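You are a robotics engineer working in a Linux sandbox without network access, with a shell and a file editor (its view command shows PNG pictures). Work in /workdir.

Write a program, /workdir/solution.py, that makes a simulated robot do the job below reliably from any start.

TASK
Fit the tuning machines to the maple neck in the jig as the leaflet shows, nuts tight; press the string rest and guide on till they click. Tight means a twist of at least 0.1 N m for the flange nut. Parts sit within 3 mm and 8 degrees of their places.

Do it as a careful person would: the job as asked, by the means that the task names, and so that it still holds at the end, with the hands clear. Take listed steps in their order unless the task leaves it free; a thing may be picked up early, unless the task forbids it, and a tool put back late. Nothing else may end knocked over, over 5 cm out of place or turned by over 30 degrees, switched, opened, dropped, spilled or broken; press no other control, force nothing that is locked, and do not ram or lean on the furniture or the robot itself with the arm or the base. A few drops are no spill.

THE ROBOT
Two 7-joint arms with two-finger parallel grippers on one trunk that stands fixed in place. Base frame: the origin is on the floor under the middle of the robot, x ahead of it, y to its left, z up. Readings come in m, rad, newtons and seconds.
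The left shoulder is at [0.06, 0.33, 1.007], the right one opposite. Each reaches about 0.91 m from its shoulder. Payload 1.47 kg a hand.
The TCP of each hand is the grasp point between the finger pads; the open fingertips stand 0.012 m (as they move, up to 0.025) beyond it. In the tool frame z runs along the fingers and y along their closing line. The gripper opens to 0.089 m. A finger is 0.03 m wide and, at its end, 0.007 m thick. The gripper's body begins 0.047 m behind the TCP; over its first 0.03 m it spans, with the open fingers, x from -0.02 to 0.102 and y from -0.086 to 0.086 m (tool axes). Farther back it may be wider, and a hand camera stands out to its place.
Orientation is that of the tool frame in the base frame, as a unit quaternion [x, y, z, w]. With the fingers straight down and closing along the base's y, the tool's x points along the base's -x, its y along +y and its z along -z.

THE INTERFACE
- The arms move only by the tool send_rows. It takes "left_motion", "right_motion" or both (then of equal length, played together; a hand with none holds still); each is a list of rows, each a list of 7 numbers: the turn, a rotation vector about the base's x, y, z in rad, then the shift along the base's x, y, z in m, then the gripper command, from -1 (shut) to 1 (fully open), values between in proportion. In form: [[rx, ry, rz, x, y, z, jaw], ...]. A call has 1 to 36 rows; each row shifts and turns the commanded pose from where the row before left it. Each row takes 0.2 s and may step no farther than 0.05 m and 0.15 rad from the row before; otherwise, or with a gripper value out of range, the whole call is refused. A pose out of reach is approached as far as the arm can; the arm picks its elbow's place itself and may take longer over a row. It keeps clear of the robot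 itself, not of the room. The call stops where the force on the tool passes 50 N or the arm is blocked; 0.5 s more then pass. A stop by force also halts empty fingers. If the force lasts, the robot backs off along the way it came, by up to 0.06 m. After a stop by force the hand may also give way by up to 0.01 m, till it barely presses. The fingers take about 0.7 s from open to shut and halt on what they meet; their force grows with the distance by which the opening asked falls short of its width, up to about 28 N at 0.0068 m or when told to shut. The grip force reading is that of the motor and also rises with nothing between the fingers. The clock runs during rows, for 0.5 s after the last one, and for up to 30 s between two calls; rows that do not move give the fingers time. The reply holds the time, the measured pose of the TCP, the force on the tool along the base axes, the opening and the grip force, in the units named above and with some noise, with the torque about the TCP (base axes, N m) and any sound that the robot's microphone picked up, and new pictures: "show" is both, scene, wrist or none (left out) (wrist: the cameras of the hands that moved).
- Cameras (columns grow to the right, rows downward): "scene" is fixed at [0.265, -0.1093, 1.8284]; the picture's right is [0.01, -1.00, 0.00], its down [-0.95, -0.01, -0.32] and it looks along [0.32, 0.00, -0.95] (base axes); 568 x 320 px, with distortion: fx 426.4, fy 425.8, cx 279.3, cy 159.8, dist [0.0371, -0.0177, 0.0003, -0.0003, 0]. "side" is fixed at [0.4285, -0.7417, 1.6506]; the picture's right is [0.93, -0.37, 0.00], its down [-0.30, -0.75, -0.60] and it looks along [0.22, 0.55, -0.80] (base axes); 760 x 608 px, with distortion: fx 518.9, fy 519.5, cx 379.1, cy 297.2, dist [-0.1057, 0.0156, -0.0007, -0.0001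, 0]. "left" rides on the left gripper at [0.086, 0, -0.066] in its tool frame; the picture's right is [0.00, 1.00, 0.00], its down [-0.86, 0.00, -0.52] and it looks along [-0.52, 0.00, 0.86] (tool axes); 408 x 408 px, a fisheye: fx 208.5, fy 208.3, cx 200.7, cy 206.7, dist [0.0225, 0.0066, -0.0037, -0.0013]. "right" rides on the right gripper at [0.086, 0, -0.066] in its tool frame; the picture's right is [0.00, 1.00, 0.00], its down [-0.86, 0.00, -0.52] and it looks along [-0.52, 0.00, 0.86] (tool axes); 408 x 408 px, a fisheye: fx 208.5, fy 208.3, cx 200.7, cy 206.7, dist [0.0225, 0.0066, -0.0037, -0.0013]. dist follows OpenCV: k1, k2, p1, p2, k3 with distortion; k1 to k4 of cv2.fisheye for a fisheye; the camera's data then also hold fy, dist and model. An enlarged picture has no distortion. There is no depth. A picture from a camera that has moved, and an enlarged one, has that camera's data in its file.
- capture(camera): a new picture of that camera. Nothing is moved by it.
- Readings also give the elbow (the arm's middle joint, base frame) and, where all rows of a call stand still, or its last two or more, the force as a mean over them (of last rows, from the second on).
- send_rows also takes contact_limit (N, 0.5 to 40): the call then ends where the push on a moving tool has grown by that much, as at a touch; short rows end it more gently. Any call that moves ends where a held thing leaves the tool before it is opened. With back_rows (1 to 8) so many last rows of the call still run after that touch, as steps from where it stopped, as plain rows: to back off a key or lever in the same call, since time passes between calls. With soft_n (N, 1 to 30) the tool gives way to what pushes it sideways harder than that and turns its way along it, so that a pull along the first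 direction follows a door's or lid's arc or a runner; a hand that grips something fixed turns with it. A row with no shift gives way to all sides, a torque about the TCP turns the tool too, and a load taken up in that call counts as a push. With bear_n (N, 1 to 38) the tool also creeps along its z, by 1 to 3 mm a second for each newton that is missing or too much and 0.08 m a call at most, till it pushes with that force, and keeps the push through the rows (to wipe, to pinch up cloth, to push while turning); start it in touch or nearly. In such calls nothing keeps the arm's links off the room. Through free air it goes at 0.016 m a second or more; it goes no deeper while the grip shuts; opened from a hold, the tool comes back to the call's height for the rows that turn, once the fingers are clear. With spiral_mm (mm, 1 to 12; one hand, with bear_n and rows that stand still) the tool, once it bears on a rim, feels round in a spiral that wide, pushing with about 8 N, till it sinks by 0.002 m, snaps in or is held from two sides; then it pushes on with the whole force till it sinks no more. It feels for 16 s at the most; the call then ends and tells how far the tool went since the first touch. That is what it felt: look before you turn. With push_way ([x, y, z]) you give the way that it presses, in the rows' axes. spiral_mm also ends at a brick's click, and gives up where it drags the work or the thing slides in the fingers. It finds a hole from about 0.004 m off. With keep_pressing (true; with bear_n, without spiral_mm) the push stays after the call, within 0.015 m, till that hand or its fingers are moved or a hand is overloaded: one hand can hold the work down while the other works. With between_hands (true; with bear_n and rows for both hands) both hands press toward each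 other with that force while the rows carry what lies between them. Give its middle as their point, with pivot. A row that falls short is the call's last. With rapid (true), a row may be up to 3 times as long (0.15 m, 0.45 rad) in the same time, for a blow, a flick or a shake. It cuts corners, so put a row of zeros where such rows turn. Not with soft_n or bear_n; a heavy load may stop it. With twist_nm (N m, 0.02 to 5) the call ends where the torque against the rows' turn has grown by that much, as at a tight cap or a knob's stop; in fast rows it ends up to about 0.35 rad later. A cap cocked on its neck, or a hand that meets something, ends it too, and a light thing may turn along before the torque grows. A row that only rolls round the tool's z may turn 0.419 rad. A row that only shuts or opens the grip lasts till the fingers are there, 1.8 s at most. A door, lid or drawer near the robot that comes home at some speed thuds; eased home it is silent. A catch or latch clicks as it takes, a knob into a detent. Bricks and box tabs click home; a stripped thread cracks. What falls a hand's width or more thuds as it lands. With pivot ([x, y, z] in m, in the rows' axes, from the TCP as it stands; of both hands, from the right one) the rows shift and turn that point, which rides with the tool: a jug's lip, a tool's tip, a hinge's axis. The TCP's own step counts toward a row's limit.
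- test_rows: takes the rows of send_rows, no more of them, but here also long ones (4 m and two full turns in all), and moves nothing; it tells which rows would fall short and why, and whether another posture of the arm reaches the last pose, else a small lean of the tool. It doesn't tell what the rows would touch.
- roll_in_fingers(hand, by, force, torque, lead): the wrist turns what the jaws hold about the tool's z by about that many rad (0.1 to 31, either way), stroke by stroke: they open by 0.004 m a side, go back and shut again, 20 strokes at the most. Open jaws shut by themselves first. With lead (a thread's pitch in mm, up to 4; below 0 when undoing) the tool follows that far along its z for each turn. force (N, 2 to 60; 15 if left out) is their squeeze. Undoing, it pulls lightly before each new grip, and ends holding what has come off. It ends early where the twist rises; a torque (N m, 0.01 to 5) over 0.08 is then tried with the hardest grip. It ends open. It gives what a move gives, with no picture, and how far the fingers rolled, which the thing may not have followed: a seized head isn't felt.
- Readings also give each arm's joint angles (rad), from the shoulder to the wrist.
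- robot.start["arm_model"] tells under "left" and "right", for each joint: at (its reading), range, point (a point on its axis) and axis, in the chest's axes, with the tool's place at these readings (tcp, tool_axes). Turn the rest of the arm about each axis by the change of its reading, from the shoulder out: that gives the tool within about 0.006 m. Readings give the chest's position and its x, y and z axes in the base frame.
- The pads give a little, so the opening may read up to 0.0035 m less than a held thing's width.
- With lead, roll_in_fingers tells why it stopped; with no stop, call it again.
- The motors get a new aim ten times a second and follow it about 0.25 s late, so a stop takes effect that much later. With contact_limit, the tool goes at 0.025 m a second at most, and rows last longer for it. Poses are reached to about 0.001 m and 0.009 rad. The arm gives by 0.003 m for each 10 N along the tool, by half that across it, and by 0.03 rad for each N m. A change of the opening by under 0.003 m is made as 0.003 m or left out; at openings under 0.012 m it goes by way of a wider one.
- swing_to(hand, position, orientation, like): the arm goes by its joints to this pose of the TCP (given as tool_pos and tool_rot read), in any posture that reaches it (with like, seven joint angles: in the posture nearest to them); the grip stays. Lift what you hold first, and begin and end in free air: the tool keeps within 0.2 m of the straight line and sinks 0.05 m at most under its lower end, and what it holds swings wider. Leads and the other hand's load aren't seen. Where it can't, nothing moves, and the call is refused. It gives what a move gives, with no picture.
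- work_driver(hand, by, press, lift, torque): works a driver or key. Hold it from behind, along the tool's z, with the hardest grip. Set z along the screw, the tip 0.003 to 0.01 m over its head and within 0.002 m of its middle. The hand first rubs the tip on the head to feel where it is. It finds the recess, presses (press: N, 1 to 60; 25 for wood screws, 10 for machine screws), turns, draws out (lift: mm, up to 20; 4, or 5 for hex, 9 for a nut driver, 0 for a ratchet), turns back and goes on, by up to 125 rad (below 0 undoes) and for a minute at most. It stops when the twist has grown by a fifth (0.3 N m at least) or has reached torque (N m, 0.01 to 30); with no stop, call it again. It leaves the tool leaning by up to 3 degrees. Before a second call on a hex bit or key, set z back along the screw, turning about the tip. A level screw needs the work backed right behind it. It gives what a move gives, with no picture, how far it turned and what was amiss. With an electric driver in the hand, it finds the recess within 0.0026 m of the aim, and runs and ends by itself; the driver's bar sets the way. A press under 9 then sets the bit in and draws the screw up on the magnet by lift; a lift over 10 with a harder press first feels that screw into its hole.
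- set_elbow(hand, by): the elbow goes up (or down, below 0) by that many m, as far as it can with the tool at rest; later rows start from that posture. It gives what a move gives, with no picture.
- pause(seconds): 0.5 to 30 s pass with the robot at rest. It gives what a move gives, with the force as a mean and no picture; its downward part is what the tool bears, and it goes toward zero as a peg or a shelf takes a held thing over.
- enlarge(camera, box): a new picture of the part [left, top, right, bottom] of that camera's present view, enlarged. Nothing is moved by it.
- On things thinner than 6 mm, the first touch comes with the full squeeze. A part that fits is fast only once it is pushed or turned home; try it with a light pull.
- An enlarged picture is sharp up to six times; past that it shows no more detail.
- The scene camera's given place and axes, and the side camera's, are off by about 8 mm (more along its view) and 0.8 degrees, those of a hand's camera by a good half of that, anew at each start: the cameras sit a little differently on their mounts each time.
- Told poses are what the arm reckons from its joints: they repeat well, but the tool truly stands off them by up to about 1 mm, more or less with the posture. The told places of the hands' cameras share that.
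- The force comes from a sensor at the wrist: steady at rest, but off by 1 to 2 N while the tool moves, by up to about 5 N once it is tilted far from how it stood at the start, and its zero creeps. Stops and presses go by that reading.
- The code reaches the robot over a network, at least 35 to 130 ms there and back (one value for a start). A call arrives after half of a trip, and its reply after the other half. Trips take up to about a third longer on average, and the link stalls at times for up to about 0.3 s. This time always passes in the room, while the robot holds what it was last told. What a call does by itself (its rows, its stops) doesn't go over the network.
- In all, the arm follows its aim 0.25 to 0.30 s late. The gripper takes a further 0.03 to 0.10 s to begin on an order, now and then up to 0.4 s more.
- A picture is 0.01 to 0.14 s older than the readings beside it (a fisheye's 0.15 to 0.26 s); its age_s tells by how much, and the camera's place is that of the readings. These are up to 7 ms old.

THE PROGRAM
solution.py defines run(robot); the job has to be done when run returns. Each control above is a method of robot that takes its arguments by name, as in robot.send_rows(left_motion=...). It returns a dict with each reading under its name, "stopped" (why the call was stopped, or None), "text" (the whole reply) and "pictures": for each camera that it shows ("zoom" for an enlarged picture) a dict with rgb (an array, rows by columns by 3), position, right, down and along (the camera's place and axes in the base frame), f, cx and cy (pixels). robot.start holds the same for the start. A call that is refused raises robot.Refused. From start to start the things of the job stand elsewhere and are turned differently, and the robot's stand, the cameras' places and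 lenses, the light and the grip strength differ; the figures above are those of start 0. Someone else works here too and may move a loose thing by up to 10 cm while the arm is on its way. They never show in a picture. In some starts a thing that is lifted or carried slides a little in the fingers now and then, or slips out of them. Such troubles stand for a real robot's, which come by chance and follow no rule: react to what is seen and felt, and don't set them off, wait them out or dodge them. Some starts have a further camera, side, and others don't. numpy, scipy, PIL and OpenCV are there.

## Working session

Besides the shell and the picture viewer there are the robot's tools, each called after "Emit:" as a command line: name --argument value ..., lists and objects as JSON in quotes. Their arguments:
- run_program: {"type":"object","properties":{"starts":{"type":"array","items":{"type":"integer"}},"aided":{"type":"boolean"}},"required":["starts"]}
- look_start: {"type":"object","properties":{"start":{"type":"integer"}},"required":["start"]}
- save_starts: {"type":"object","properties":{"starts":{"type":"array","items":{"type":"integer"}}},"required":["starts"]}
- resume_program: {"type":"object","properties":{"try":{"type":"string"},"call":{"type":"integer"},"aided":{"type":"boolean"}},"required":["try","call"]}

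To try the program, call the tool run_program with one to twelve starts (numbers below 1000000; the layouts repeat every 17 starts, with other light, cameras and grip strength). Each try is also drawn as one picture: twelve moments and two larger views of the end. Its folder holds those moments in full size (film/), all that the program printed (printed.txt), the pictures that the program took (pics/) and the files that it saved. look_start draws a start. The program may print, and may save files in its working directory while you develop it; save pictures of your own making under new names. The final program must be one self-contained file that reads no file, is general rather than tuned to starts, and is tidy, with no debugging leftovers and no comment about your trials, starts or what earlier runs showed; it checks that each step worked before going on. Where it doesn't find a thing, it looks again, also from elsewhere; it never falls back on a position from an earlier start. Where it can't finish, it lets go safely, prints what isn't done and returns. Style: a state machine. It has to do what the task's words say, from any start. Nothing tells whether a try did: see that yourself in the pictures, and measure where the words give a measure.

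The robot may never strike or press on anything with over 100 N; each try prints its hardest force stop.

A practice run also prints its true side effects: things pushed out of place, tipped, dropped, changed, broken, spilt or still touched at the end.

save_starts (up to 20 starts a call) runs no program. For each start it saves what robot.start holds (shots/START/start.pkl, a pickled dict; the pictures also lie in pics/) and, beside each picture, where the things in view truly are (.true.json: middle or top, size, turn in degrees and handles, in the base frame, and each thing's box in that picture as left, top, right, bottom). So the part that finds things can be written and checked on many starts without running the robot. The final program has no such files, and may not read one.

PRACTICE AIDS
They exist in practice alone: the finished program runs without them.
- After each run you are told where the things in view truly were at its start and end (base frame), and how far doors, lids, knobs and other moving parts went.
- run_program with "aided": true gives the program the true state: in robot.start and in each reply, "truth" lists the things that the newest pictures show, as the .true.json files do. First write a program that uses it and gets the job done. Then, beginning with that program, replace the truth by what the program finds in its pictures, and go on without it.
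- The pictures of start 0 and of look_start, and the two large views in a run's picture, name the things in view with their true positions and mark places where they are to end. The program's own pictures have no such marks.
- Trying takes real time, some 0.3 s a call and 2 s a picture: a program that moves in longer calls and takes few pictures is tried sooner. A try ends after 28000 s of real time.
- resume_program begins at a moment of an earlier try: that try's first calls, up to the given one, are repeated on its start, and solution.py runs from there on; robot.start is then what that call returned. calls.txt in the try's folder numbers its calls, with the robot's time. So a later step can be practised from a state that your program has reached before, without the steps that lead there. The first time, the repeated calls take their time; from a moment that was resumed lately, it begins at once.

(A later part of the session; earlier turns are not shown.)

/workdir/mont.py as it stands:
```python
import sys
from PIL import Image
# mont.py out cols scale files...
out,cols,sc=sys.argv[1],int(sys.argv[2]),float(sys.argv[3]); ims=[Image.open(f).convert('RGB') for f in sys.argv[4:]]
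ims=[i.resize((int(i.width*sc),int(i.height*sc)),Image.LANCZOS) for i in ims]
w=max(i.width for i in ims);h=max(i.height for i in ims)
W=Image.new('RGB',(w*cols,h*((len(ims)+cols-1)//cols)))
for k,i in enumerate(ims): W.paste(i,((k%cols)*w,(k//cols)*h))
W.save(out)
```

```bash
cd /workdir; sed -n 290,560p src/50_job.py
```

```text
        return self.neck @ Pose(POSTS[index] * MM)

    def take_nut(self):
        places = [upright(self.post(self.farthest(self.bare_posts)).p, yaw) for yaw in ANY_YAW]
        holds = NUTS.holds(range(30, 360, 60), offsets=(-7, 7))
        return self.set_nut if self.fetch(self.left, self.pick_out(NUTS), holds, places) else self.take_nut

    def aim_at(self, arm, shape, point, height, radius):
        """Brings the held part over a post or pin near that point; returns the tool's pose with the part at its foot."""
        place = self.handiest(arm, [upright(point, yaw) for yaw in ANY_YAW])
        view = self.present(arm, place, height, radius)
        seen, merit = locate(view, shape, [place], 2.5 * MM, SLIDING)
        log('post or pin', merit, (seen.p - point) * 1e3)
        show(view, (shape, seen))
        return (seen if merit > 0.45 else place) @ arm.held[1]

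    def set_nut(self):
        arm, index = self.left, self.farthest(self.bare_posts)
        goal = self.aim_at(arm, POST, self.post(index).p, 23 * MM, 24 * MM)
        arm.settle(goal.raised(20 * MM))
        if not arm.feel_in(goal.raised(LOOSE_NUT_HEIGHT), 3 * MM):
            raise Trouble('the nut does not go over its post')
        nut = Part(NUTS, (goal @ arm.held[1].inverse()).raised(LOOSE_NUT_HEIGHT))
        arm.release()
        self.bare_posts.remove(index)
        self.loose_nuts.append((index, nut))
        self.fitted.append(nut)
        arm.rise(0.03)
        return self.take_nut if self.bare_posts else self.tighten_nut

    def see_nut(self, spanner, post):
        """Takes the nut's place on its post from a close picture; tells whether one shows it."""
        arm, nut = spanner.arm, spanner.nut
        trials = [upright(post.p, yaw).raised(spanner.gap) for yaw in range(0, 60, 6)]
        for side in 0, 50, -50:
            self.travel(arm, spanner.at(spanner.middle + side).raised(post.p[2] + 0.034 - nut.pose.p[2]))
            view = arm.look(post(vec(z=10)), 0.02)
            seen, merit = locate(view.behind((POST, post)), NUT, trials, 2.5 * MM, PLANAR)
            log('nut on post', arm.side, spanner.pitch, merit, post.inverse() @ seen)
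            show(view, (NUT, seen))
            if merit > 0.5:
                nut.pose = seen
                return True
        return False

    def tighten_nut(self):
        index, nut = self.loose_nuts[0]
        post = self.post(index)
        spanner = Spanner(self.hand_for(upright(post.p) @ NUTS.hold(0)), nut, post.p[2])
        spanner.arm.grip(NUTS.opening)
        if not self.see_nut(spanner, post):
            self.bare_posts.append(self.loose_nuts.pop(0)[0])
            self.fitted.remove(nut)
            return self.take_nut
        spanner.tighten()
        self.loose_nuts.pop(0)
        return self.tighten_nut if self.loose_nuts else self.take_rest

    # ---- the string rest

    def take_rest(self):
        part = self.pick_out(RESTS)
        if part.kind is RESTS:
            return self.seat_rest if self.fetch(self.right, part, RESTS.holds((0, 180), pitches=[0])) else self.take_rest
        yaws = (90, 270) if self.rest_top is None else [90 if part.pose.R[:, 1] @ self.rest_top > 0 else 270]
        return self.pass_rest if self.fetch(self.left, part, FLAT_RESTS.holds(yaws, pitches=[0])) else self.take_rest

    def meet(self, hold):
        """Brings the left hand to where the hands meet; returns the pose that the rest, counted upright, has there."""
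        bar = Pose(self.board(vec(-55, 140, 130)), turn('x', 45))
        tool = bar @ FLAT_IN_UPRIGHT @ hold
        self.travel(self.left, tool)
        self.left.settle(tool)
        return bar.shifted(self.left.pose.p - tool.p)

    def hand_over(self, bar, giver, taker, kind, hold):
        """The right hand goes in to the rest, which changes hands, and comes out again."""
        right = self.right
        grip = right.held[1] if right.held else hold
        right.go(bar @ grip.raised(0.06))
        try:
            right.go(bar @ grip.raised(0.015), step=0.015)
            if right.touch(bar @ grip):
                raise Trouble('the fingers do not get round the string rest')
            right.send([], hold=3)
            miss = (bar.inverse()(right.pose.p) - grip.p) * [1, 0, 1]
            width = taker.grip(0.0)
            log('hand over', width * 1e3, miss * 1e3)
            if abs(width - kind.width) > 1.5 * MM:
                taker.grip(kind.opening)
                raise Trouble('the string rest is not between the fingers')
            giver.release()
            taker.held = kind, hold.shifted(miss) if taker is right else hold
        finally:
            right.go(bar @ grip.raised(0.06), step=0.015)

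    def pass_rest(self):
        """The left hand tips the lying rest half way up, and the right hand takes it from there by its faces."""
        self.face(self.left, FLAT_RESTS.hold(90))
        self.right.grip(RESTS.opening)
        self.hand_over(self.meet(self.left.held[1]), self.left, self.right, RESTS, RESTS.hold(180))
        return self.seat_rest

    @staticmethod
    def face(arm, like):
        """Counts the held rest, which looks the same when turned end for end, that way round which is like that hold."""
        kind, hold = arm.held
        if angle_between(hold.R, like.R) > 90.0:
            arm.held = kind, upright(vec(), 180) @ hold

    def seat_rest(self):
        arm, slot = self.use(self.right), self.neck @ SLOT_PLACE
        self.face(arm, RESTS.hold(180))
        view = self.present(arm, slot, 16 * MM, 36 * MM)
        seen, merit = locate(view, SLOT, [slot], 2 * MM, SLIDING)
        log('slot', merit, slot.inverse() @ seen)
        show(view, (SLOT, seen))
        slot, arm.clicked = seen if merit > 0.5 else slot, False
        self.find_slot(arm, slot)
        if not arm.press((10, 18, 26) if self.rest_turns < 2 else (18, 26, 32, 38)):
            arm.rise(0.04)
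            return self.turn_rest
        arm.release()
        self.rest_fitted = True
        self.fitted.append(Part(RESTS, slot))
        arm.rise(0.04)
        return self.take_guide

    @staticmethod
    def find_slot(arm, slot):
        """Feels the fretboard's height with the held rest, and then pecks across its end till the rest sinks in."""
        def over(across, height):
            return slot @ Pose([0.0, across, height]) @ arm.held[1]

        arm.go(over(-9 * MM, 11 * MM))
        arm.touch(over(-9 * MM, 0.0), slow=12 * MM)
        fretboard, across = arm.pose.p[2] - over(0.0, 0.0).p[2], 0.0
        log('fretboard', fretboard * 1e3)
        for _ in range(8):
            start = over(across, fretboard + 2.5 * MM)
            arm.rise(start.p[2] - arm.pose.p[2])
            arm.settle(start)
            arm.touch(arm.aim.raised(-11 * MM), slow=12 * MM)
            _, across, height = (arm.pose.p - over(0.0, fretboard).p) @ slot.R
            log('peck', height * 1e3, across * 1e3, arm.read('force'))
            if height < -3 * MM or arm.clicked:
                return
            across += 0.6 * MM if height > -MM else -0.6 * MM
        raise Trouble('the string rest does not go into its slot')

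    def turn_rest(self):
        """The rest does not click this way up: the left hand lays it down, to take it the other way round."""
        hold = FLAT_RESTS.hold(90)
        self.travel(self.right, Pose(self.jig(vec(-80, -180, 150)), pointing(180)))
        self.left.grip(FLAT_RESTS.opening)
        self.hand_over(self.meet(hold), self.right, self.left, FLAT_RESTS, hold)
        place = self.put_down(self.left, self.places_for(self.left, FLAT_RESTS.holds([270], pitches=[0])))
        self.rest_top, self.rest_turns = -place.R[:, 1], self.rest_turns + 1
        return self.take_rest

    # ---- the string guide

    def take_guide(self):
        places = [upright((self.neck @ PIN_PLACE).p, yaw) for yaw in ANY_YAW]
        holds = GUIDES.holds(ANY_YAW, offsets=(-7, 7))
        return self.set_guide if self.fetch(self.left, self.pick_out(GUIDES), holds, places) else self.take_guide

    def set_guide(self):
        arm = self.left
        goal = self.aim_at(arm, PIN, (self.neck @ PIN_PLACE).p, 18 * MM, 22 * MM)
        arm.settle(goal.raised(9 * MM), 0.3 * MM)
        arm.clicked = False
        if not arm.feel_in(goal, 4 * MM):
            raise Trouble('the string guide does not go over its pin')
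        self.fitted.append(Part(GUIDES, goal @ arm.held[1].inverse()))
        arm.release()
        self.guide_fitted = arm.clicked
        arm.rise(0.03)
        return self.withdraw if self.guide_fitted else self.press_guide

    def press_guide(self):
        top = fingertips(self.fitted[-1].pose(vec(z=11.4)), self.neck.yaw + 180)
        arm = self.hand_for(top)
        arm.grip(0.0)
        self.travel(arm, top.raised(0.012))
        arm.settle(top.raised(6 * MM))
        arm.clicked = False
        if not arm.touch(top.raised(-3 * MM)):
            self.fitted.pop()
            arm.rise(0.04)
            return self.take_guide
        log('touch', (arm.pose.p - top.p) * 1e3)
        if not arm.press((10, 18, 26, 32, 38)):
            arm.rise(8 * MM)
            arm.touch(top.raised(-20 * MM), 40.0, 30 * MM)
        arm.rise(0.04)
        if not arm.clicked:
            raise Trouble('the string guide does not click')
        self.guide_fitted = True
        return self.withdraw

    def withdraw(self):
        self.park(self.right)
        self.park(self.left)
        return None

    # ---- troubles

    def recover(self):
        """Draws the hands clear and puts down what they hold."""
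        for arm in self.right, self.left:
            if not arm.held and arm.jaw < -0.99 and arm.opening > 2 * MM:
                arm.grip(arm.opening + 9 * MM)
            if self.jig and arm.pose.p[2] < self.jig.p[2] + 0.085:
                arm.rise(0.03)
        if self.right.held and self.right.held[0] is NECKS:
            self.put_neck_back()
        for arm in self.right, self.left:
            if arm.held:
                self.put_down(arm)
        return self.resume

    def retry(self, state):
        """The state with which to go on after a trouble in that one."""
        return {self.calibrate_left: self.find_work, self.calibrate_right: self.find_work, self.find_jig: self.find_work,
                self.seat_tuner: self.check_nests, self.take_neck: self.check_nests, self.lower_neck: self.check_nests,
                self.centre_heel: self.check_neck, self.set_nut: self.take_nut, self.pass_rest: self.take_rest,
                self.seat_rest: self.take_rest, self.turn_rest: self.take_rest, self.set_guide: self.take_guide,
                self.recover: self.resume}.get(state, state)

    def remaining(self):
        """What is still to be done, and how often."""
        return {'tuner in its nest': len(self.empty_nests), 'neck on the posts': int(not self.neck_fitted),
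                'nut on its post': len(self.bare_posts), 'nut tight': len(self.bare_posts) + len(self.loose_nuts),
                'string rest clicked in': int(not self.rest_fitted),
                'string guide clicked on': int(not self.guide_fitted)}

    def run(self, state):
        """Steps from state to state till the job is done, or till it has not got on for too long."""
        least, patience = np.inf, PATIENCE
        while state and patience:
            try:
                log('STATE', state.__name__)
                state = state()
            except self.troubles as trouble:
                log('TROUBLE', trouble)
                print(f'{state.__name__}: {trouble}')
                state, self.resume = self.recover, self.retry(state)
            left = sum(self.remaining().values())
            least, patience = min(least, left), PATIENCE if left < least else patience - 1
        for step in (self.recover, self.withdraw) if state and self.jig else ():
            with contextlib.suppress(*self.troubles):
                step()
        undone = ', '.join(f'{what} ({count})' for what, count in self.remaining().items() if count)
        print(f'Not done: {undone}' if undone else 'Done')


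def run(robot):
    job = Job(robot)
    job.run(job.find_work)
```

```bash
cd /workdir; ls runs | tail -20; grep -v -E "twists|  lie|  seated" runs/037_start69/log.txt | cut -c1-190 | head -220
```

```text
033_start52
033_start53
033_start56
033_start57
033_start62
034_start68
034_start69
034_start71
034_start72
034_start74
034_start75
034_start76
034_start77
034_start78
034_start80
034_start81
034_start83
035_start1
036_start1
037_start69
   0 c0 v0 STATE find_work
  11 c6 v3 STATE calibrate_left
  47 c22 v9 calibrated left [-9.1, -3.7, 4.0] miss 0.14 n 6 <[387.3, -40.7, 785.6] yaw 0.1 tilt 0.0> error -3.97
  47 c22 v9 STATE calibrate_right
  87 c40 v15 calibrated right [1.1, 1.2, 2.9] miss 0.10 n 6 <[386.8, -39.6, 785.4] yaw 0.1 tilt 0.0> error -2.90
  87 c40 v15 STATE find_jig
  95 c44 v16 nests 0.93 <[0.6, -1.3, 0.0] yaw 0.1 tilt 0.0>
 102 c49 v18 STATE take_tuner
 107 c55 v22 survey [6, 6, 0, 1, 1]
 115 c57 v23 inspect tuner  0.73 0.56 <[-57.4, 316.4, 0.0] yaw -19.0 tilt 0.0>
 115 c57 v23 fetch tuner effort 0.55 least 0.21
 124 c61 v23 take tuner width 8.80 winding 25.09 lean 0.00 miss [-0.3, -0.2, 0.1]
 126 c62 v23 STATE seat_tuner
 132 c65 v24 held tuner 0.50 <[0.1, 0.0, 0.0] yaw 0.8 tilt 0.0> width 8.80
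 132 c66 v25 nests 0.90 <[-0.5, 0.0, 0.0] yaw 0.0 tilt 0.0>
 137 c68 v25 down [0.5, -0.4, 0.0] [0.0, 0.0, 0.1]
 141 c70 v25 STATE check_nests
 143 c72 v26 nests 0.91 <[0.4, -0.2, 0.0] yaw 0.0 tilt 0.0>
 143 c72 v26 STATE take_tuner
 147 c78 v30 survey [5, 6, 0, 1, 1]
 155 c80 v31 inspect tuner  0.73 0.65 <[3.2, 395.2, 0.0] yaw -94.0 tilt 0.0>
 155 c80 v31 fetch tuner effort 0.65 least 0.32
 164 c84 v31 take tuner width 8.80 winding -3.40 lean 0.00 miss [-0.1, -0.0, -0.0]
 166 c85 v31 STATE seat_tuner
 173 c88 v32 held tuner 0.43 <[0.0, -0.4, 0.0] yaw -0.1 tilt 0.0> width 8.80
 173 c89 v33 nests 0.85 <[-0.2, 0.1, 0.0] yaw -0.1 tilt 0.0>
 179 c92 v33 down [0.4, 0.2, 0.2] [0.0, -0.3, 0.3]
 182 c94 v33 STATE check_nests
 185 c96 v34 nests 0.88 <[0.3, -0.2, 0.0] yaw 0.0 tilt 0.0>
 185 c96 v34 STATE take_tuner
 189 c102 v38 survey [4, 6, 0, 1, 1]
 197 c104 v39 inspect tuner  0.69 0.60 <[29.8, 354.0, 0.0] yaw 87.2 tilt 0.0>
 197 c104 v39 fetch tuner effort 0.91 least 0.32
 210 c110 v39 take tuner width 8.80 winding -67.67 lean 0.00 miss [0.1, -0.1, -0.1]
 212 c111 v39 STATE seat_tuner
 219 c114 v40 held tuner 0.46 <[0.1, 0.2, 0.0] yaw -0.7 tilt 0.0> width 8.80
 219 c115 v41 nests 0.81 <[-0.1, 0.5, 0.0] yaw 0.1 tilt 0.0>
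 223 c117 v41 down [-0.1, -0.3, 0.0] [-0.4, -0.3, 0.4]
 227 c119 v41 STATE check_nests
 229 c121 v42 nests 0.87 <[0.2, -0.2, 0.0] yaw -0.0 tilt 0.0>
 229 c121 v42 STATE take_tuner
 234 c127 v46 survey [3, 6, 0, 1, 1]
 244 c129 v47 inspect tuner  0.68 0.55 <[98.2, 416.3, 0.0] yaw -4.7 tilt 0.0>
 244 c129 v47 fetch tuner effort 0.65 least 0.34
 253 c133 v47 take tuner width 8.80 winding 21.59 lean 0.00 miss [-0.1, -0.1, 0.5]
 255 c134 v47 STATE seat_tuner
 263 c137 v48 held tuner 0.46 <[-0.2, -0.0, 0.0] yaw -0.5 tilt 0.0> width 8.80
 263 c138 v49 nests 0.81 <[-0.1, 0.0, 0.0] yaw -0.0 tilt 0.0>
 267 c140 v49 down [0.3, -0.3, -0.0] [-0.2, 0.0, 0.3]
 271 c142 v49 STATE check_nests
 273 c144 v50 nests 0.84 <[-0.1, 0.0, 0.0] yaw 0.0 tilt 0.0>
 273 c144 v50 STATE take_tuner
 278 c150 v54 survey [2, 6, 0, 1, 2]
 287 c152 v55 inspect tuner  0.68 0.60 <[104.0, 375.1, 0.0] yaw 149.6 tilt 0.0>
 287 c152 v55 fetch tuner effort 0.56 least 0.34
 296 c156 v55 take tuner width 8.80 winding -9.67 lean 0.00 miss [-0.1, 0.7, -0.0]
 298 c157 v55 STATE seat_tuner
 305 c160 v56 held tuner 0.45 <[0.4, 0.3, 0.0] yaw 0.8 tilt 0.0> width 8.80
 305 c161 v57 nests 0.82 <[0.0, 0.2, 0.0] yaw 0.0 tilt 0.0>
 313 c165 v57 down [0.3, 0.0, 0.0] [-0.2, -0.1, 0.2]
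 316 c167 v57 STATE check_nests
 319 c169 v58 nests 0.83 <[0.2, -0.4, 0.0] yaw -0.0 tilt 0.0>
 319 c169 v58 STATE take_tuner
 324 c175 v62 survey [1, 6, 0, 1, 1]
 332 c177 v63 inspect tuner  0.61 0.55 <[30.2, 219.1, 0.0] yaw 27.4 tilt 0.0>
 332 c177 v63 fetch tuner effort 1.64 least 0.36
 343 c181 v63 take tuner width 8.80 winding -112.49 lean 0.00 miss [-0.2, -0.3, 0.1]
 345 c182 v63 STATE seat_tuner
 352 c185 v64 held tuner 0.48 <[-0.0, 0.2, 0.0] yaw -1.9 tilt 0.0> width 8.80
 352 c186 v65 nests 0.72 <[0.1, 0.2, 0.0] yaw -0.0 tilt 0.0>
 362 c191 v65 down [0.3, -0.2, 0.2] [-0.1, 0.1, 0.2]
 366 c193 v65 STATE check_nests
 368 c195 v66 nests 0.80 <[-0.3, -0.3, 0.0] yaw 0.0 tilt 0.0>
 368 c195 v66 STATE sight_jig
 376 c199 v67 plate end 0.90 <[-0.3, 2.1, 0.0] yaw 0.0 tilt 0.0> 0.10
 376 c199 v67 STATE take_neck
 383 c204 v69 neck 0.71 0.63 <[0.7, -1.4, 0.2] yaw 0.0 tilt 0.8>
 395 c208 v69 neck width 47.60 [-0.3, 0.0, -0.2] 0.22
 399 c211 v70 track 0.80 <[-132.9, 0.3, 74.1] yaw -0.1 tilt 0.6> [-0.4, -0.4, 0.0] [0.0, -0.4, -5.0]
 402 c212 v70 STATE lower_neck
 404 c214 v71 track 0.79 <[0.4, -0.0, 72.4] yaw -0.0 tilt 0.4> [-0.1, -0.4, 0.1] [-0.3, -0.5, -5.1]
 406 c216 v72 track 0.75 <[-0.1, -0.2, 65.7] yaw -0.0 tilt 0.1> [-0.0, -0.1, 0.1] [-0.1, -0.5, -5.1]
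 408 c218 v73 track 0.76 <[-0.2, -0.2, 64.1] yaw -0.0 tilt 0.3> [-0.2, -0.1, 0.1] [-0.1, -0.6, -4.9]
 411 c220 v74 track 0.80 <[-0.3, -0.3, 56.6] yaw 0.0 tilt 0.3> [-0.0, -0.3, 0.1] [0.2, -0.4, -4.9]
 414 c222 v75 track 0.83 <[-0.1, -0.3, 48.0] yaw 0.0 tilt 0.4> [-0.1, -0.4, 0.1] [-0.1, -0.4, -5.0]
 420 c224 v75 neck down [0.1, 0.1, 1.2] [-0.8, -0.9, -0.1]
 424 c226 v75 STATE centre_heel
 436 c232 v75 heel 53.20 [-0.3, -0.2, 0.4] [-0.1, -0.2, 0.6]
 440 c234 v75 STATE check_neck
 450 c237 v75 fretboard at -470 [-0.3, 0.6, 0.3]
 459 c240 v75 fretboard at -150 [0.7, -0.1, 0.2]
 472 c248 v77 STATE take_nut
 477 c254 v81 survey [0, 6, 0, 1, 1]
 482 c256 v82 inspect nut  0.90 0.83 <[35.3, 297.1, 0.0] yaw 40.9 tilt 0.0>
 482 c256 v82 fetch nut effort 1.60 least 1.33
 496 c260 v82 take nut width 14.00 winding -27.46 lean 0.00 miss [-0.0, 0.0, 0.1]
 498 c261 v82 STATE set_nut
 503 c264 v83 held nut 0.73 <[-0.2, 0.6, 0.0] yaw 0.1 tilt 0.0> width 14.00
 503 c264 v83 post or pin 0.68 [0.1, -0.5, 0.0]
 513 c269 v83 down [-0.4, 0.4, 0.0] [-0.1, 0.1, 0.4]
 516 c271 v83 STATE take_nut
 520 c277 v87 survey [0, 5, 0, 1, 1]
 526 c279 v88 inspect nut  0.86 0.09 <[-55.1, 276.5, 0.0] yaw 42.0 tilt 0.0>
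 528 c281 v89 look down nut 0.08 <[-72.9, 278.1, 0.0] yaw 1.4 tilt 0.0>
 528 c281 v89 TROUBLE the nut is not where it seemed to be
 528 c281 v89 STATE recover
 528 c281 v89 STATE take_nut
 533 c287 v93 survey [0, 5, 0, 1, 1]
 539 c289 v94 inspect nut  0.82 0.81 <[-64.3, 423.5, 0.0] yaw 22.4 tilt 0.0>
 539 c289 v94 fetch nut effort 2.60 least 1.33
 554 c293 v94 take nut width 14.00 winding -59.11 lean 8.00 miss [0.5, 0.1, 0.2]
 555 c294 v94 STATE set_nut
 561 c297 v95 held nut 0.77 <[-0.2, 0.6, 0.0] yaw -0.2 tilt 0.0> width 14.00
 561 c297 v95 post or pin 0.66 [0.3, 0.0, 0.0]
 568 c300 v95 down [-0.6, -0.1, 0.2] [0.5, 0.1, 0.2]
 571 c302 v95 STATE take_nut
 575 c308 v99 survey [0, 4, 0, 1, 1]
 581 c310 v100 inspect nut  0.78 0.82 <[-113.4, 385.4, 0.0] yaw 56.5 tilt 0.0>
 581 c310 v100 fetch nut effort 2.67 least 1.33
 595 c314 v100 take nut width 14.00 winding -17.01 lean 0.00 miss [0.4, -0.2, -0.1]
 597 c315 v100 STATE set_nut
 603 c318 v101 held nut 0.72 <[-0.2, 0.6, 0.0] yaw 0.1 tilt 0.0> width 14.00
 603 c318 v101 post or pin 0.65 [-0.1, -0.4, 0.0]
 613 c323 v101 down [-0.0, 0.4, 0.2] [-0.3, 0.6, 0.0]
 616 c325 v101 STATE take_nut
 620 c331 v105 survey [0, 3, 0, 1, 1]
 627 c333 v106 inspect nut  0.62 0.86 <[-121.7, 321.4, 0.0] yaw -3.8 tilt 0.0>
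 627 c333 v106 fetch nut effort 2.65 least 1.33
 640 c337 v106 take nut width 14.00 winding -5.88 lean 0.00 miss [0.2, -0.1, 0.0]
 642 c338 v106 STATE set_nut
 648 c341 v107 held nut 0.77 <[-0.9, 0.3, 0.0] yaw -0.3 tilt 0.0> width 14.00
 648 c341 v107 post or pin 0.62 [0.1, -0.2, 0.0]
 658 c346 v107 down [-0.2, 0.3, 0.1] [-0.4, 0.3, -0.2]
 661 c348 v107 STATE take_nut
 665 c354 v111 survey [0, 2, 0, 1, 1]
 671 c356 v112 inspect nut  0.33 0.79 <[-94.8, 197.7, 0.0] yaw 73.8 tilt 0.0>
 671 c356 v112 fetch nut effort 1.89 least 1.33
 686 c360 v112 take nut width 14.00 winding 25.24 lean 0.00 miss [0.2, -0.0, 0.6]
 688 c361 v112 STATE set_nut
 693 c364 v113 held nut 0.73 <[-0.1, 0.6, 0.0] yaw 0.3 tilt 0.0> width 14.00
 693 c364 v113 post or pin 0.64 [0.6, -0.1, 0.0]
 699 c367 v113 down [-0.1, 0.3, -0.5] [-0.4, 0.3, -0.2]
 702 c369 v113 STATE take_nut
 706 c375 v117 survey [0, 1, 0, 1, 1]
 712 c377 v118 inspect nut  0.33 0.73 <[49.2, 466.1, -3.6] yaw -1.6 tilt 37.0>
 712 c377 v118 fetch nut effort 13.90 least 1.33
 729 c381 v118 take nut width 17.20 winding 89.09 lean 0.00 miss [-0.3, -0.1, 0.0]
 737 c383 v118 heard thud
 737 c383 v118 stopped stopped in row 26 (left hand): the held thing left the tool; the commanded pose is now the measured one
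 737 c383 v118 TROUBLE the nut has slipped out of the fingers
 737 c383 v118 STATE recover
 739 c384 v118 STATE take_nut
 743 c390 v122 survey [0, 1, 0, 1, 1]
 749 c392 v123 inspect nut  0.85 0.82 <[86.3, 407.3, 0.0] yaw 12.9 tilt 0.0>
 749 c392 v123 fetch nut effort 1.55 least 1.33
 763 c396 v123 take nut width 14.00 winding -9.64 lean 0.00 miss [-0.1, -0.3, 0.4]
 765 c397 v123 STATE set_nut
 771 c400 v124 held nut 0.77 <[-1.1, 0.4, 0.0] yaw -0.0 tilt 0.0> width 14.00
 771 c400 v124 post or pin 0.59 [0.9, 0.2, 0.0]
 781 c405 v124 down [-0.1, 0.1, 0.0] [-0.1, 0.2, 0.1]
 784 c407 v124 STATE tighten_nut
 787 c410 v125 nut on post left 0 0.75 <[-0.3, -0.0, 6.0] yaw 45.1 tilt 0.0>
 960 c509 v125 not tight 10.00 0.67
1058 c593 v125 not tight 10.88 0.00
1082 c612 v125 not tight 7.73 0.00
1100 c628 v125 tight idle 1.24 gap 0.00 width 14.40
1104 c630 v125 STATE tighten_nut
1110 c633 v126 nut on post left 0 0.79 <[0.1, 0.4, 6.0] yaw 30.1 tilt 0.0>
1270 c722 v126 tight idle 0.99 gap 0.67 width 14.40
1274 c724 v126 STATE tighten_nut
1281 c727 v127 nut on post left 0 0.76 <[0.1, 0.0, 6.0] yaw 44.6 tilt 0.0>
1438 c812 v127 tight idle 2.13 gap 0.00 width 14.40
1442 c814 v127 STATE tighten_nut
1447 c817 v128 nut on post left 0 0.74 <[0.3, 0.1, 6.0] yaw 0.1 tilt 0.0>
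1623 c916 v128 tight idle 1.99 gap 0.67 width 14.40
1627 c918 v128 STATE tighten_nut
1634 c921 v129 nut on post left 0 0.77 <[0.3, 0.5, 6.0] yaw 44.6 tilt 0.0>
1806 c1022 v129 not tight 10.73 0.67
1888 c1091 v129 not tight 10.85 0.00
1911 c1110 v129 not tight 4.98 0.00
1923 c1120 v129 tight idle 2.01 gap 0.00 width 14.40
1926 c1122 v129 STATE tighten_nut
1933 c1125 v130 nut on post left 0 0.80 <[0.3, 0.4, 6.0] yaw 0.1 tilt 0.0>
2096 c1213 v130 tight idle 1.36 gap 0.67 width 14.40
2099 c1215 v130 STATE take_rest
2105 c1221 v134 survey [0, 0, 0, 1, 2]
2110 c1223 v135 inspect string rest flat 0.81 0.70 <[-131.8, 269.6, 0.0] yaw 15.5 tilt 0.0>
2110 c1223 v135 fetch string rest effort 0.41 least 0.00
2120 c1227 v135 take string rest width 42.00 winding -37.97 lean 0.00 miss [0.3, -0.1, 0.0]
2122 c1228 v135 STATE pass_rest
2144 c1237 v135 hand over 5.60 [0.7, 0.0, 0.3]
2147 c1239 v135 STATE seat_rest
2159 c1244 v136 held string rest 0.50 <[0.4, -0.9, 0.0] yaw 3.8 tilt 0.0> width 5.20
2159 c1244 v136 slot 0.79 <[0.0, 0.7, 0.0] yaw 0.0 tilt 0.0>
2162 c1246 v136 fretboard 7.73
2169 c1250 v136 TROUBLE the string rest has slipped out of the fingers
2169 c1250 v136 STATE recover
2171 c1251 v136 STATE take_rest
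2178 c1259 v140 survey [0, 0, 0, 0, 1]
2185 c1262 v142 hunt [(147, [80.0, 79.0, 41.0]), (139, [69.0, 158.0, 41.0]), (120, [86.0, 118.0, 41.0]), (107, [31.0, 30.0, 41.0]), (81, [48.0, 60.0, 41.0]), (48, [-150.0, 265.0, -9.0]), (66
2192 c1264 v143 look down string rest 0.41 <[93.3, 112.0, 15.0] yaw 90.1 tilt 0.0>
2195 c1266 v144 look down string rest 0.47 <[88.7, 180.5, 0.0] yaw 179.8 tilt 0.0>
2198 c1268 v145 look down string rest 0.35 <[92.8, 135.4, 15.0] yaw 98.2 tilt 0.0>
2201 c1270 v146 look down string rest 0.59 <[54.0, 13.8, 41.0] yaw -0.5 tilt 0.0>
2201 c1270 v146 fetch string rest effort 0.45 least 0.00
2210 c1274 v146 take string rest width 43.20 winding -45.52 lean 0.00 miss [1.0, 0.1, 0.6]
2215 c1276 v146 heard thud
2215 c1276 v146 stopped stopped in row 8 (left hand): the held thing left the tool; the commanded pose is now the measured one
2215 c1276 v146 TROUBLE the string rest has slipped out of the fingers
2215 c1276 v146 STATE recover
2215 c1276 v146 STATE take_rest
2218 c1282 v150 survey [0, 0, 0, 1, 3]
2224 c1284 v151 inspect string rest flat 0.78 0.95 <[21.9, 232.4, 0.0] yaw 135.9 tilt 0.0>
2224 c1284 v151 fetch string rest effort 1.77 least 0.00
2231 c1287 v151 blocked [0.9, -0.9, 38.5] [1.0, -0.2, 0.3]
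2231 c1287 v151 TROUBLE something is in the way of the left hand
2231 c1287 v151 STATE recover
2233 c1288 v151 STATE take_rest
2237 c1294 v155 survey [0, 0, 0, 1, 3]
2242 c1296 v156 inspect string rest flat 0.80 0.92 <[22.2, 232.6, 0.0] yaw 135.9 tilt 0.0>
```

```bash
cd /workdir; grep -E "twists|tight" runs/037_start69/log.txt | cut -c1-120 | head -90; sed -n 1215,1256p runs/037_start69/calls.txt | cut -c1-260; awk '$1>=1220 && $1<=1290' runs/037_start69/truth.txt | python3 -c "
import sys,ast
for l in sys.stdin:
    n,r=l.split(' ',1); r=ast.literal_eval(r)
    print(n,[t for t in r if 'rest' in t[0] or 'string' in t[0] or 'maple' in t[0] or 'neck' in t[0]])
"
```

```text
 784 c407 v124 STATE tighten_nut
 803 c419 v125 twists [1.0, 2.0, 2.0, 1.0, 1.0]
 912 c467 v125 twists [13.0, 11.0, 9.0, 8.0, 7.0]
 919 c473 v125 twists [14.0, 8.0, 8.0, 8.0, 10.0]
 926 c479 v125 twists [10.0, 11.0, 13.0, 12.0, 9.0]
 933 c485 v125 twists [12.0, 13.0, 13.0, 6.0, 10.0]
 940 c491 v125 twists [16.0, 13.0, 11.0, 12.0, 12.0]
 946 c497 v125 twists [13.9, 13.9, 9.9, 10.9, 9.9]
 953 c503 v125 twists [16.0, 12.0, 14.0, 9.0, 12.0]
 960 c509 v125 twists [17.0, 14.0, 13.0, 12.0, 11.0]
 960 c509 v125 not tight 10.00 0.67
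 974 c519 v125 twists [17.0, 14.0, 11.0, 12.0, 11.0]
 981 c525 v125 twists [17.0, 14.0, 12.0, 12.0, 11.0]
 988 c531 v125 twists [16.0, 12.0, 11.0, 9.0, 10.0]
 995 c537 v125 twists [16.0, 13.0, 12.0, 10.0, 10.0]
1002 c543 v125 twists [14.0, 13.0, 12.0, 10.0, 9.0]
1008 c549 v125 twists [14.0, 11.0, 10.0, 10.0, 11.0]
1015 c555 v125 twists [14.0, 12.0, 11.0, 10.0, 10.0]
1022 c561 v125 twists [15.0, 13.0, 10.0, 10.0, 9.0]
1029 c567 v125 twists [13.0, 11.0, 11.0, 10.0, 10.0]
1036 c573 v125 twists [13.0, 10.0, 9.0, 8.0, 8.0]
1042 c579 v125 twists [14.0, 11.0, 9.0, 10.0, 11.0]
1049 c585 v125 twists [13.0, 10.0, 8.0, 8.0, 9.0]
1056 c591 v125 twists [13.0, 11.0, 9.0, 9.0, 9.0]
1058 c593 v125 not tight 10.88 0.00
1082 c612 v125 not tight 7.73 0.00
1093 c622 v125 twists [16.0, 15.0, 13.0, 12.0, 9.0]
1100 c628 v125 twists [19.0, 16.0, 13.0, 13.0, 11.0]
1100 c628 v125 tight idle 1.24 gap 0.00 width 14.40
1104 c630 v125 STATE tighten_nut
1127 c643 v126 twists [2.0, 2.0, 2.0, 1.0, 2.0]
1235 c691 v126 twists [11.0, 6.0, 7.0, 9.0, 2.0]
1243 c698 v126 twists [9.0, 9.0, 11.0, 7.0, 6.0]
1250 c704 v126 twists [13.0, 11.0, 10.0, 10.0, 10.0]
1257 c710 v126 twists [14.0, 13.0, 8.0, 11.0, 11.0]
1264 c716 v126 twists [16.0, 14.0, 11.0, 12.0, 11.0]
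1270 c722 v126 twists [27.0, 16.0, 12.0, 13.0, 10.0]
1270 c722 v126 tight idle 0.99 gap 0.67 width 14.40
1274 c724 v126 STATE tighten_nut
1301 c738 v127 twists [1.0, -0.0, 1.0, 1.0, 0.0]
1411 c788 v127 twists [7.0, 7.0, 11.0, 8.0, 13.0]
1418 c794 v127 twists [9.0, 7.1, 7.0, 5.0, 7.0]
1425 c800 v127 twists [13.0, 9.0, 7.0, 9.0, 6.0]
1432 c806 v127 twists [16.0, 13.0, 9.0, 11.0, 12.0]
1438 c812 v127 twists [16.0, 15.0, 17.0, 17.0, 10.0]
1438 c812 v127 tight idle 2.13 gap 0.00 width 14.40
1442 c814 v127 STATE tighten_nut
1467 c828 v128 twists [2.0, 2.0, 2.0, 1.0, 3.0]
1576 c874 v128 twists [10.0, 7.0, 11.0, 5.0, 5.0]
1582 c880 v128 twists [12.0, 9.0, 5.0, 7.0, 10.0]
1589 c886 v128 twists [13.0, 6.0, 8.0, 11.0, 13.0]
1596 c892 v128 twists [12.0, 13.0, 13.9, 13.9, 6.9]
1603 c898 v128 twists [16.0, 11.9, 7.9, 10.0, 15.0]
1610 c904 v128 twists [16.0, 17.0, 13.0, 7.0, 9.0]
1616 c910 v128 twists [23.0, 14.0, 10.9, 7.9, 7.9]
1623 c916 v128 twists [20.9, 20.0, 17.0, 11.0, 13.0]
1623 c916 v128 tight idle 1.99 gap 0.67 width 14.40
1627 c918 v128 STATE tighten_nut
1653 c932 v129 twists [1.0, 1.0, 1.0, 1.0, 1.0]
1756 c978 v129 twists [7.0, 12.0, 7.0, 6.0, 11.0]
1766 c986 v129 twists [13.0, 13.0, 5.0, 9.0, 11.0]
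1772 c992 v129 twists [16.0, 10.0, 11.0, 12.0, 10.0]
1779 c998 v129 twists [13.0, 14.0, 8.0, 11.0, 12.0]
1786 c1004 v129 twists [15.0, 10.0, 12.0, 14.0, 13.0]
1793 c1010 v129 twists [15.0, 14.0, 15.0, 14.0, 14.0]
1800 c1016 v129 twists [20.0, 13.0, 11.0, 14.0, 14.0]
1806 c1022 v129 twists [20.0, 13.0, 12.0, 14.0, 13.0]
1806 c1022 v129 not tight 10.73 0.67
1821 c1032 v129 twists [19.0, 15.0, 13.0, 12.0, 11.0]
1828 c1038 v129 twists [19.0, 16.0, 13.0, 12.0, 12.0]
1834 c1044 v129 twists [18.0, 15.0, 13.0, 12.0, 11.0]
1841 c1050 v129 twists [19.0, 15.0, 13.0, 12.0, 11.0]
1848 c1056 v129 twists [17.0, 13.0, 12.0, 11.0, 12.0]
1855 c1062 v129 twists [16.0, 12.0, 11.0, 10.0, 11.0]
1862 c1068 v129 twists [16.0, 13.0, 12.0, 12.0, 10.0]
1868 c1074 v129 twists [15.0, 13.0, 11.0, 10.0, 9.0]
1875 c1080 v129 twists [13.0, 12.0, 11.0, 11.0, 10.0]
1882 c1086 v129 twists [15.0, 12.0, 12.0, 9.0, 10.0]
1888 c1091 v129 not tight 10.85 0.00
1911 c1110 v129 not tight 4.98 0.00
1923 c1120 v129 twists [20.0, 13.0, 15.0, 13.0, 12.0]
1923 c1120 v129 tight idle 2.01 gap 0.00 width 14.40
1926 c1122 v129 STATE tighten_nut
1951 c1135 v130 twists [1.0, 1.0, 2.0, 1.0, 1.0]
2059 c1181 v130 twists [16.0, 11.0, 10.0, 9.0, 3.0]
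2066 c1187 v130 twists [13.0, 9.0, 5.0, 2.0, 4.0]
2074 c1194 v130 twists [8.0, 5.0, 4.0, 6.0, 5.0]
2081 c1200 v130 twists [20.0, 11.0, 13.0, 8.0, 9.0]
2089 c1207 v130 twists [11.0, 20.0, 11.0, 8.0, 16.0]
2096 c1213 v130 twists [26.0, 12.0, 11.0, 18.0, 18.0]
1215 2099.2 s send_rows
1216 2102.8 s send_rows
1217 2104.9 s swing_to
1218 2105.0 s enlarge
1219 2105.1 s enlarge
1220 2105.3 s enlarge
1221 2105.4 s enlarge
1222 2110.1 s send_rows
1223 2110.2 s enlarge
1224 2111.9 s send_rows
1225 2114.7 s send_rows
1226 2118.2 s send_rows
1227 2119.9 s send_rows
1228 2121.8 s send_rows
1229 2123.0 s send_rows
1230 2130.1 s send_rows
1231 2131.7 s send_rows
1232 2133.6 s send_rows
1233 2136.6 s send_rows
1234 2138.8 s send_rows
1235 2141.1 s send_rows
1236 2142.3 s send_rows
1237 2143.6 s send_rows
1238 2144.8 s send_rows
1239 2147.0 s send_rows
1240 2150.9 s send_rows
1241 2152.9 s swing_to
1242 2156.6 s send_rows
1243 2158.6 s send_rows
1244 2158.7 s enlarge
1245 2160.5 s send_rows
1246 2162.1 s send_rows
1247 2163.8 s send_rows
1248 2165.4 s send_rows
1249 2167.3 s send_rows
1250 2168.9 s send_rows
1251 2170.9 s send_rows
1252 2173.4 s send_rows
1253 2175.3 s swing_to
1254 2177.3 s send_rows
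1255 2178.4 s swing_to
1256 2178.6 s enlarge
1220 [('maple ', [0.52, -0.274, 0.799], -90.0, 0), ('string', [0.387, 0.132, 0.765], -90.0, 0)]
1221 [('maple ', [0.52, -0.274, 0.799], -90.0, 0), ('string', [0.387, 0.132, 0.765], -90.0, 0)]
1223 [('maple ', [0.52, -0.274, 0.799], -90.0, 0), ('string', [0.387, 0.132, 0.765], -90.0, 0), ('neck k', [0.465, -0.14, 0.76], -90.0, 0)]
1244 [('maple ', [0.52, -0.274, 0.799], -90.0, 0), ('string', [0.387, 0.132, 0.765], -90.0, 0), ('neck k', [0.465, -0.14, 0.76], -90.0, 0)]
1256 [('maple ', [0.52, -0.274, 0.799], -90.0, 0), ('string', [0.387, 0.132, 0.765], -90.0, 0)]
1257 [('maple ', [0.52, -0.274, 0.799], -90.0, 0), ('string', [0.387, 0.132, 0.765], -90.0, 0)]
1258 [('maple ', [0.52, -0.274, 0.799], -90.0, 0), ('string', [0.387, 0.132, 0.765], -90.0, 0)]
1259 [('maple ', [0.52, -0.274, 0.799], -90.0, 0), ('string', [0.387, 0.132, 0.765], -90.0, 0)]
1260 [('maple ', [0.52, -0.274, 0.799], -90.0, 0), ('string', [0.387, 0.132, 0.765], -90.0, 0)]
1262 [('maple ', [0.52, -0.274, 0.799], -90.0, 0), ('string', [0.387, 0.132, 0.765], -90.0, 0)]
1264 [('maple ', [0.52, -0.274, 0.799], -90.0, 0), ('string', [0.387, 0.132, 0.765], -90.0, 0), ('neck k', [0.465, -0.14, 0.76], -90.0, 0)]
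1266 [('maple ', [0.52, -0.274, 0.799], -90.0, 0), ('string', [0.387, 0.132, 0.765], -90.0, 0), ('neck k', [0.465, -0.14, 0.76], -90.0, 0)]
1268 [('maple ', [0.52, -0.274, 0.799], -90.0, 0), ('string', [0.387, 0.132, 0.765], -90.0, 0), ('neck k', [0.465, -0.14, 0.76], -90.0, 0)]
1270 [('maple ', [0.52, -0.274, 0.799], -90.0, 0), ('string', [0.387, 0.132, 0.765], -90.0, 0), ('neck k', [0.465, -0.14, 0.76], -90.0, 0)]
1279 [('maple ', [0.488, -0.079, 0.793], -73.0, 3), ('string', [0.387, 0.132, 0.765], -90.0, 2)]
1280 [('maple ', [0.488, -0.079, 0.793], -73.0, 3), ('string', [0.387, 0.132, 0.765], -90.0, 2)]
1281 [('maple ', [0.488, -0.079, 0.793], -73.0, 3), ('string', [0.387, 0.132, 0.765], -90.0, 2)]
1282 [('maple ', [0.488, -0.079, 0.793], -73.0, 3), ('string', [0.387, 0.132, 0.765], -90.0, 2)]
1284 [('maple ', [0.488, -0.079, 0.793], -73.0, 3), ('string', [0.387, 0.132, 0.765], -90.0, 2)]
```

```bash
cd /workdir; python3 mont.py pics/a.png 2 1.0 runs/037_start69/o135.jpg runs/037_start69/o136.jpg; python3 -c "
from PIL import Image
print(Image.open('/workdir/pics/a.png').size)"
```

```text
(1224, 612)
```

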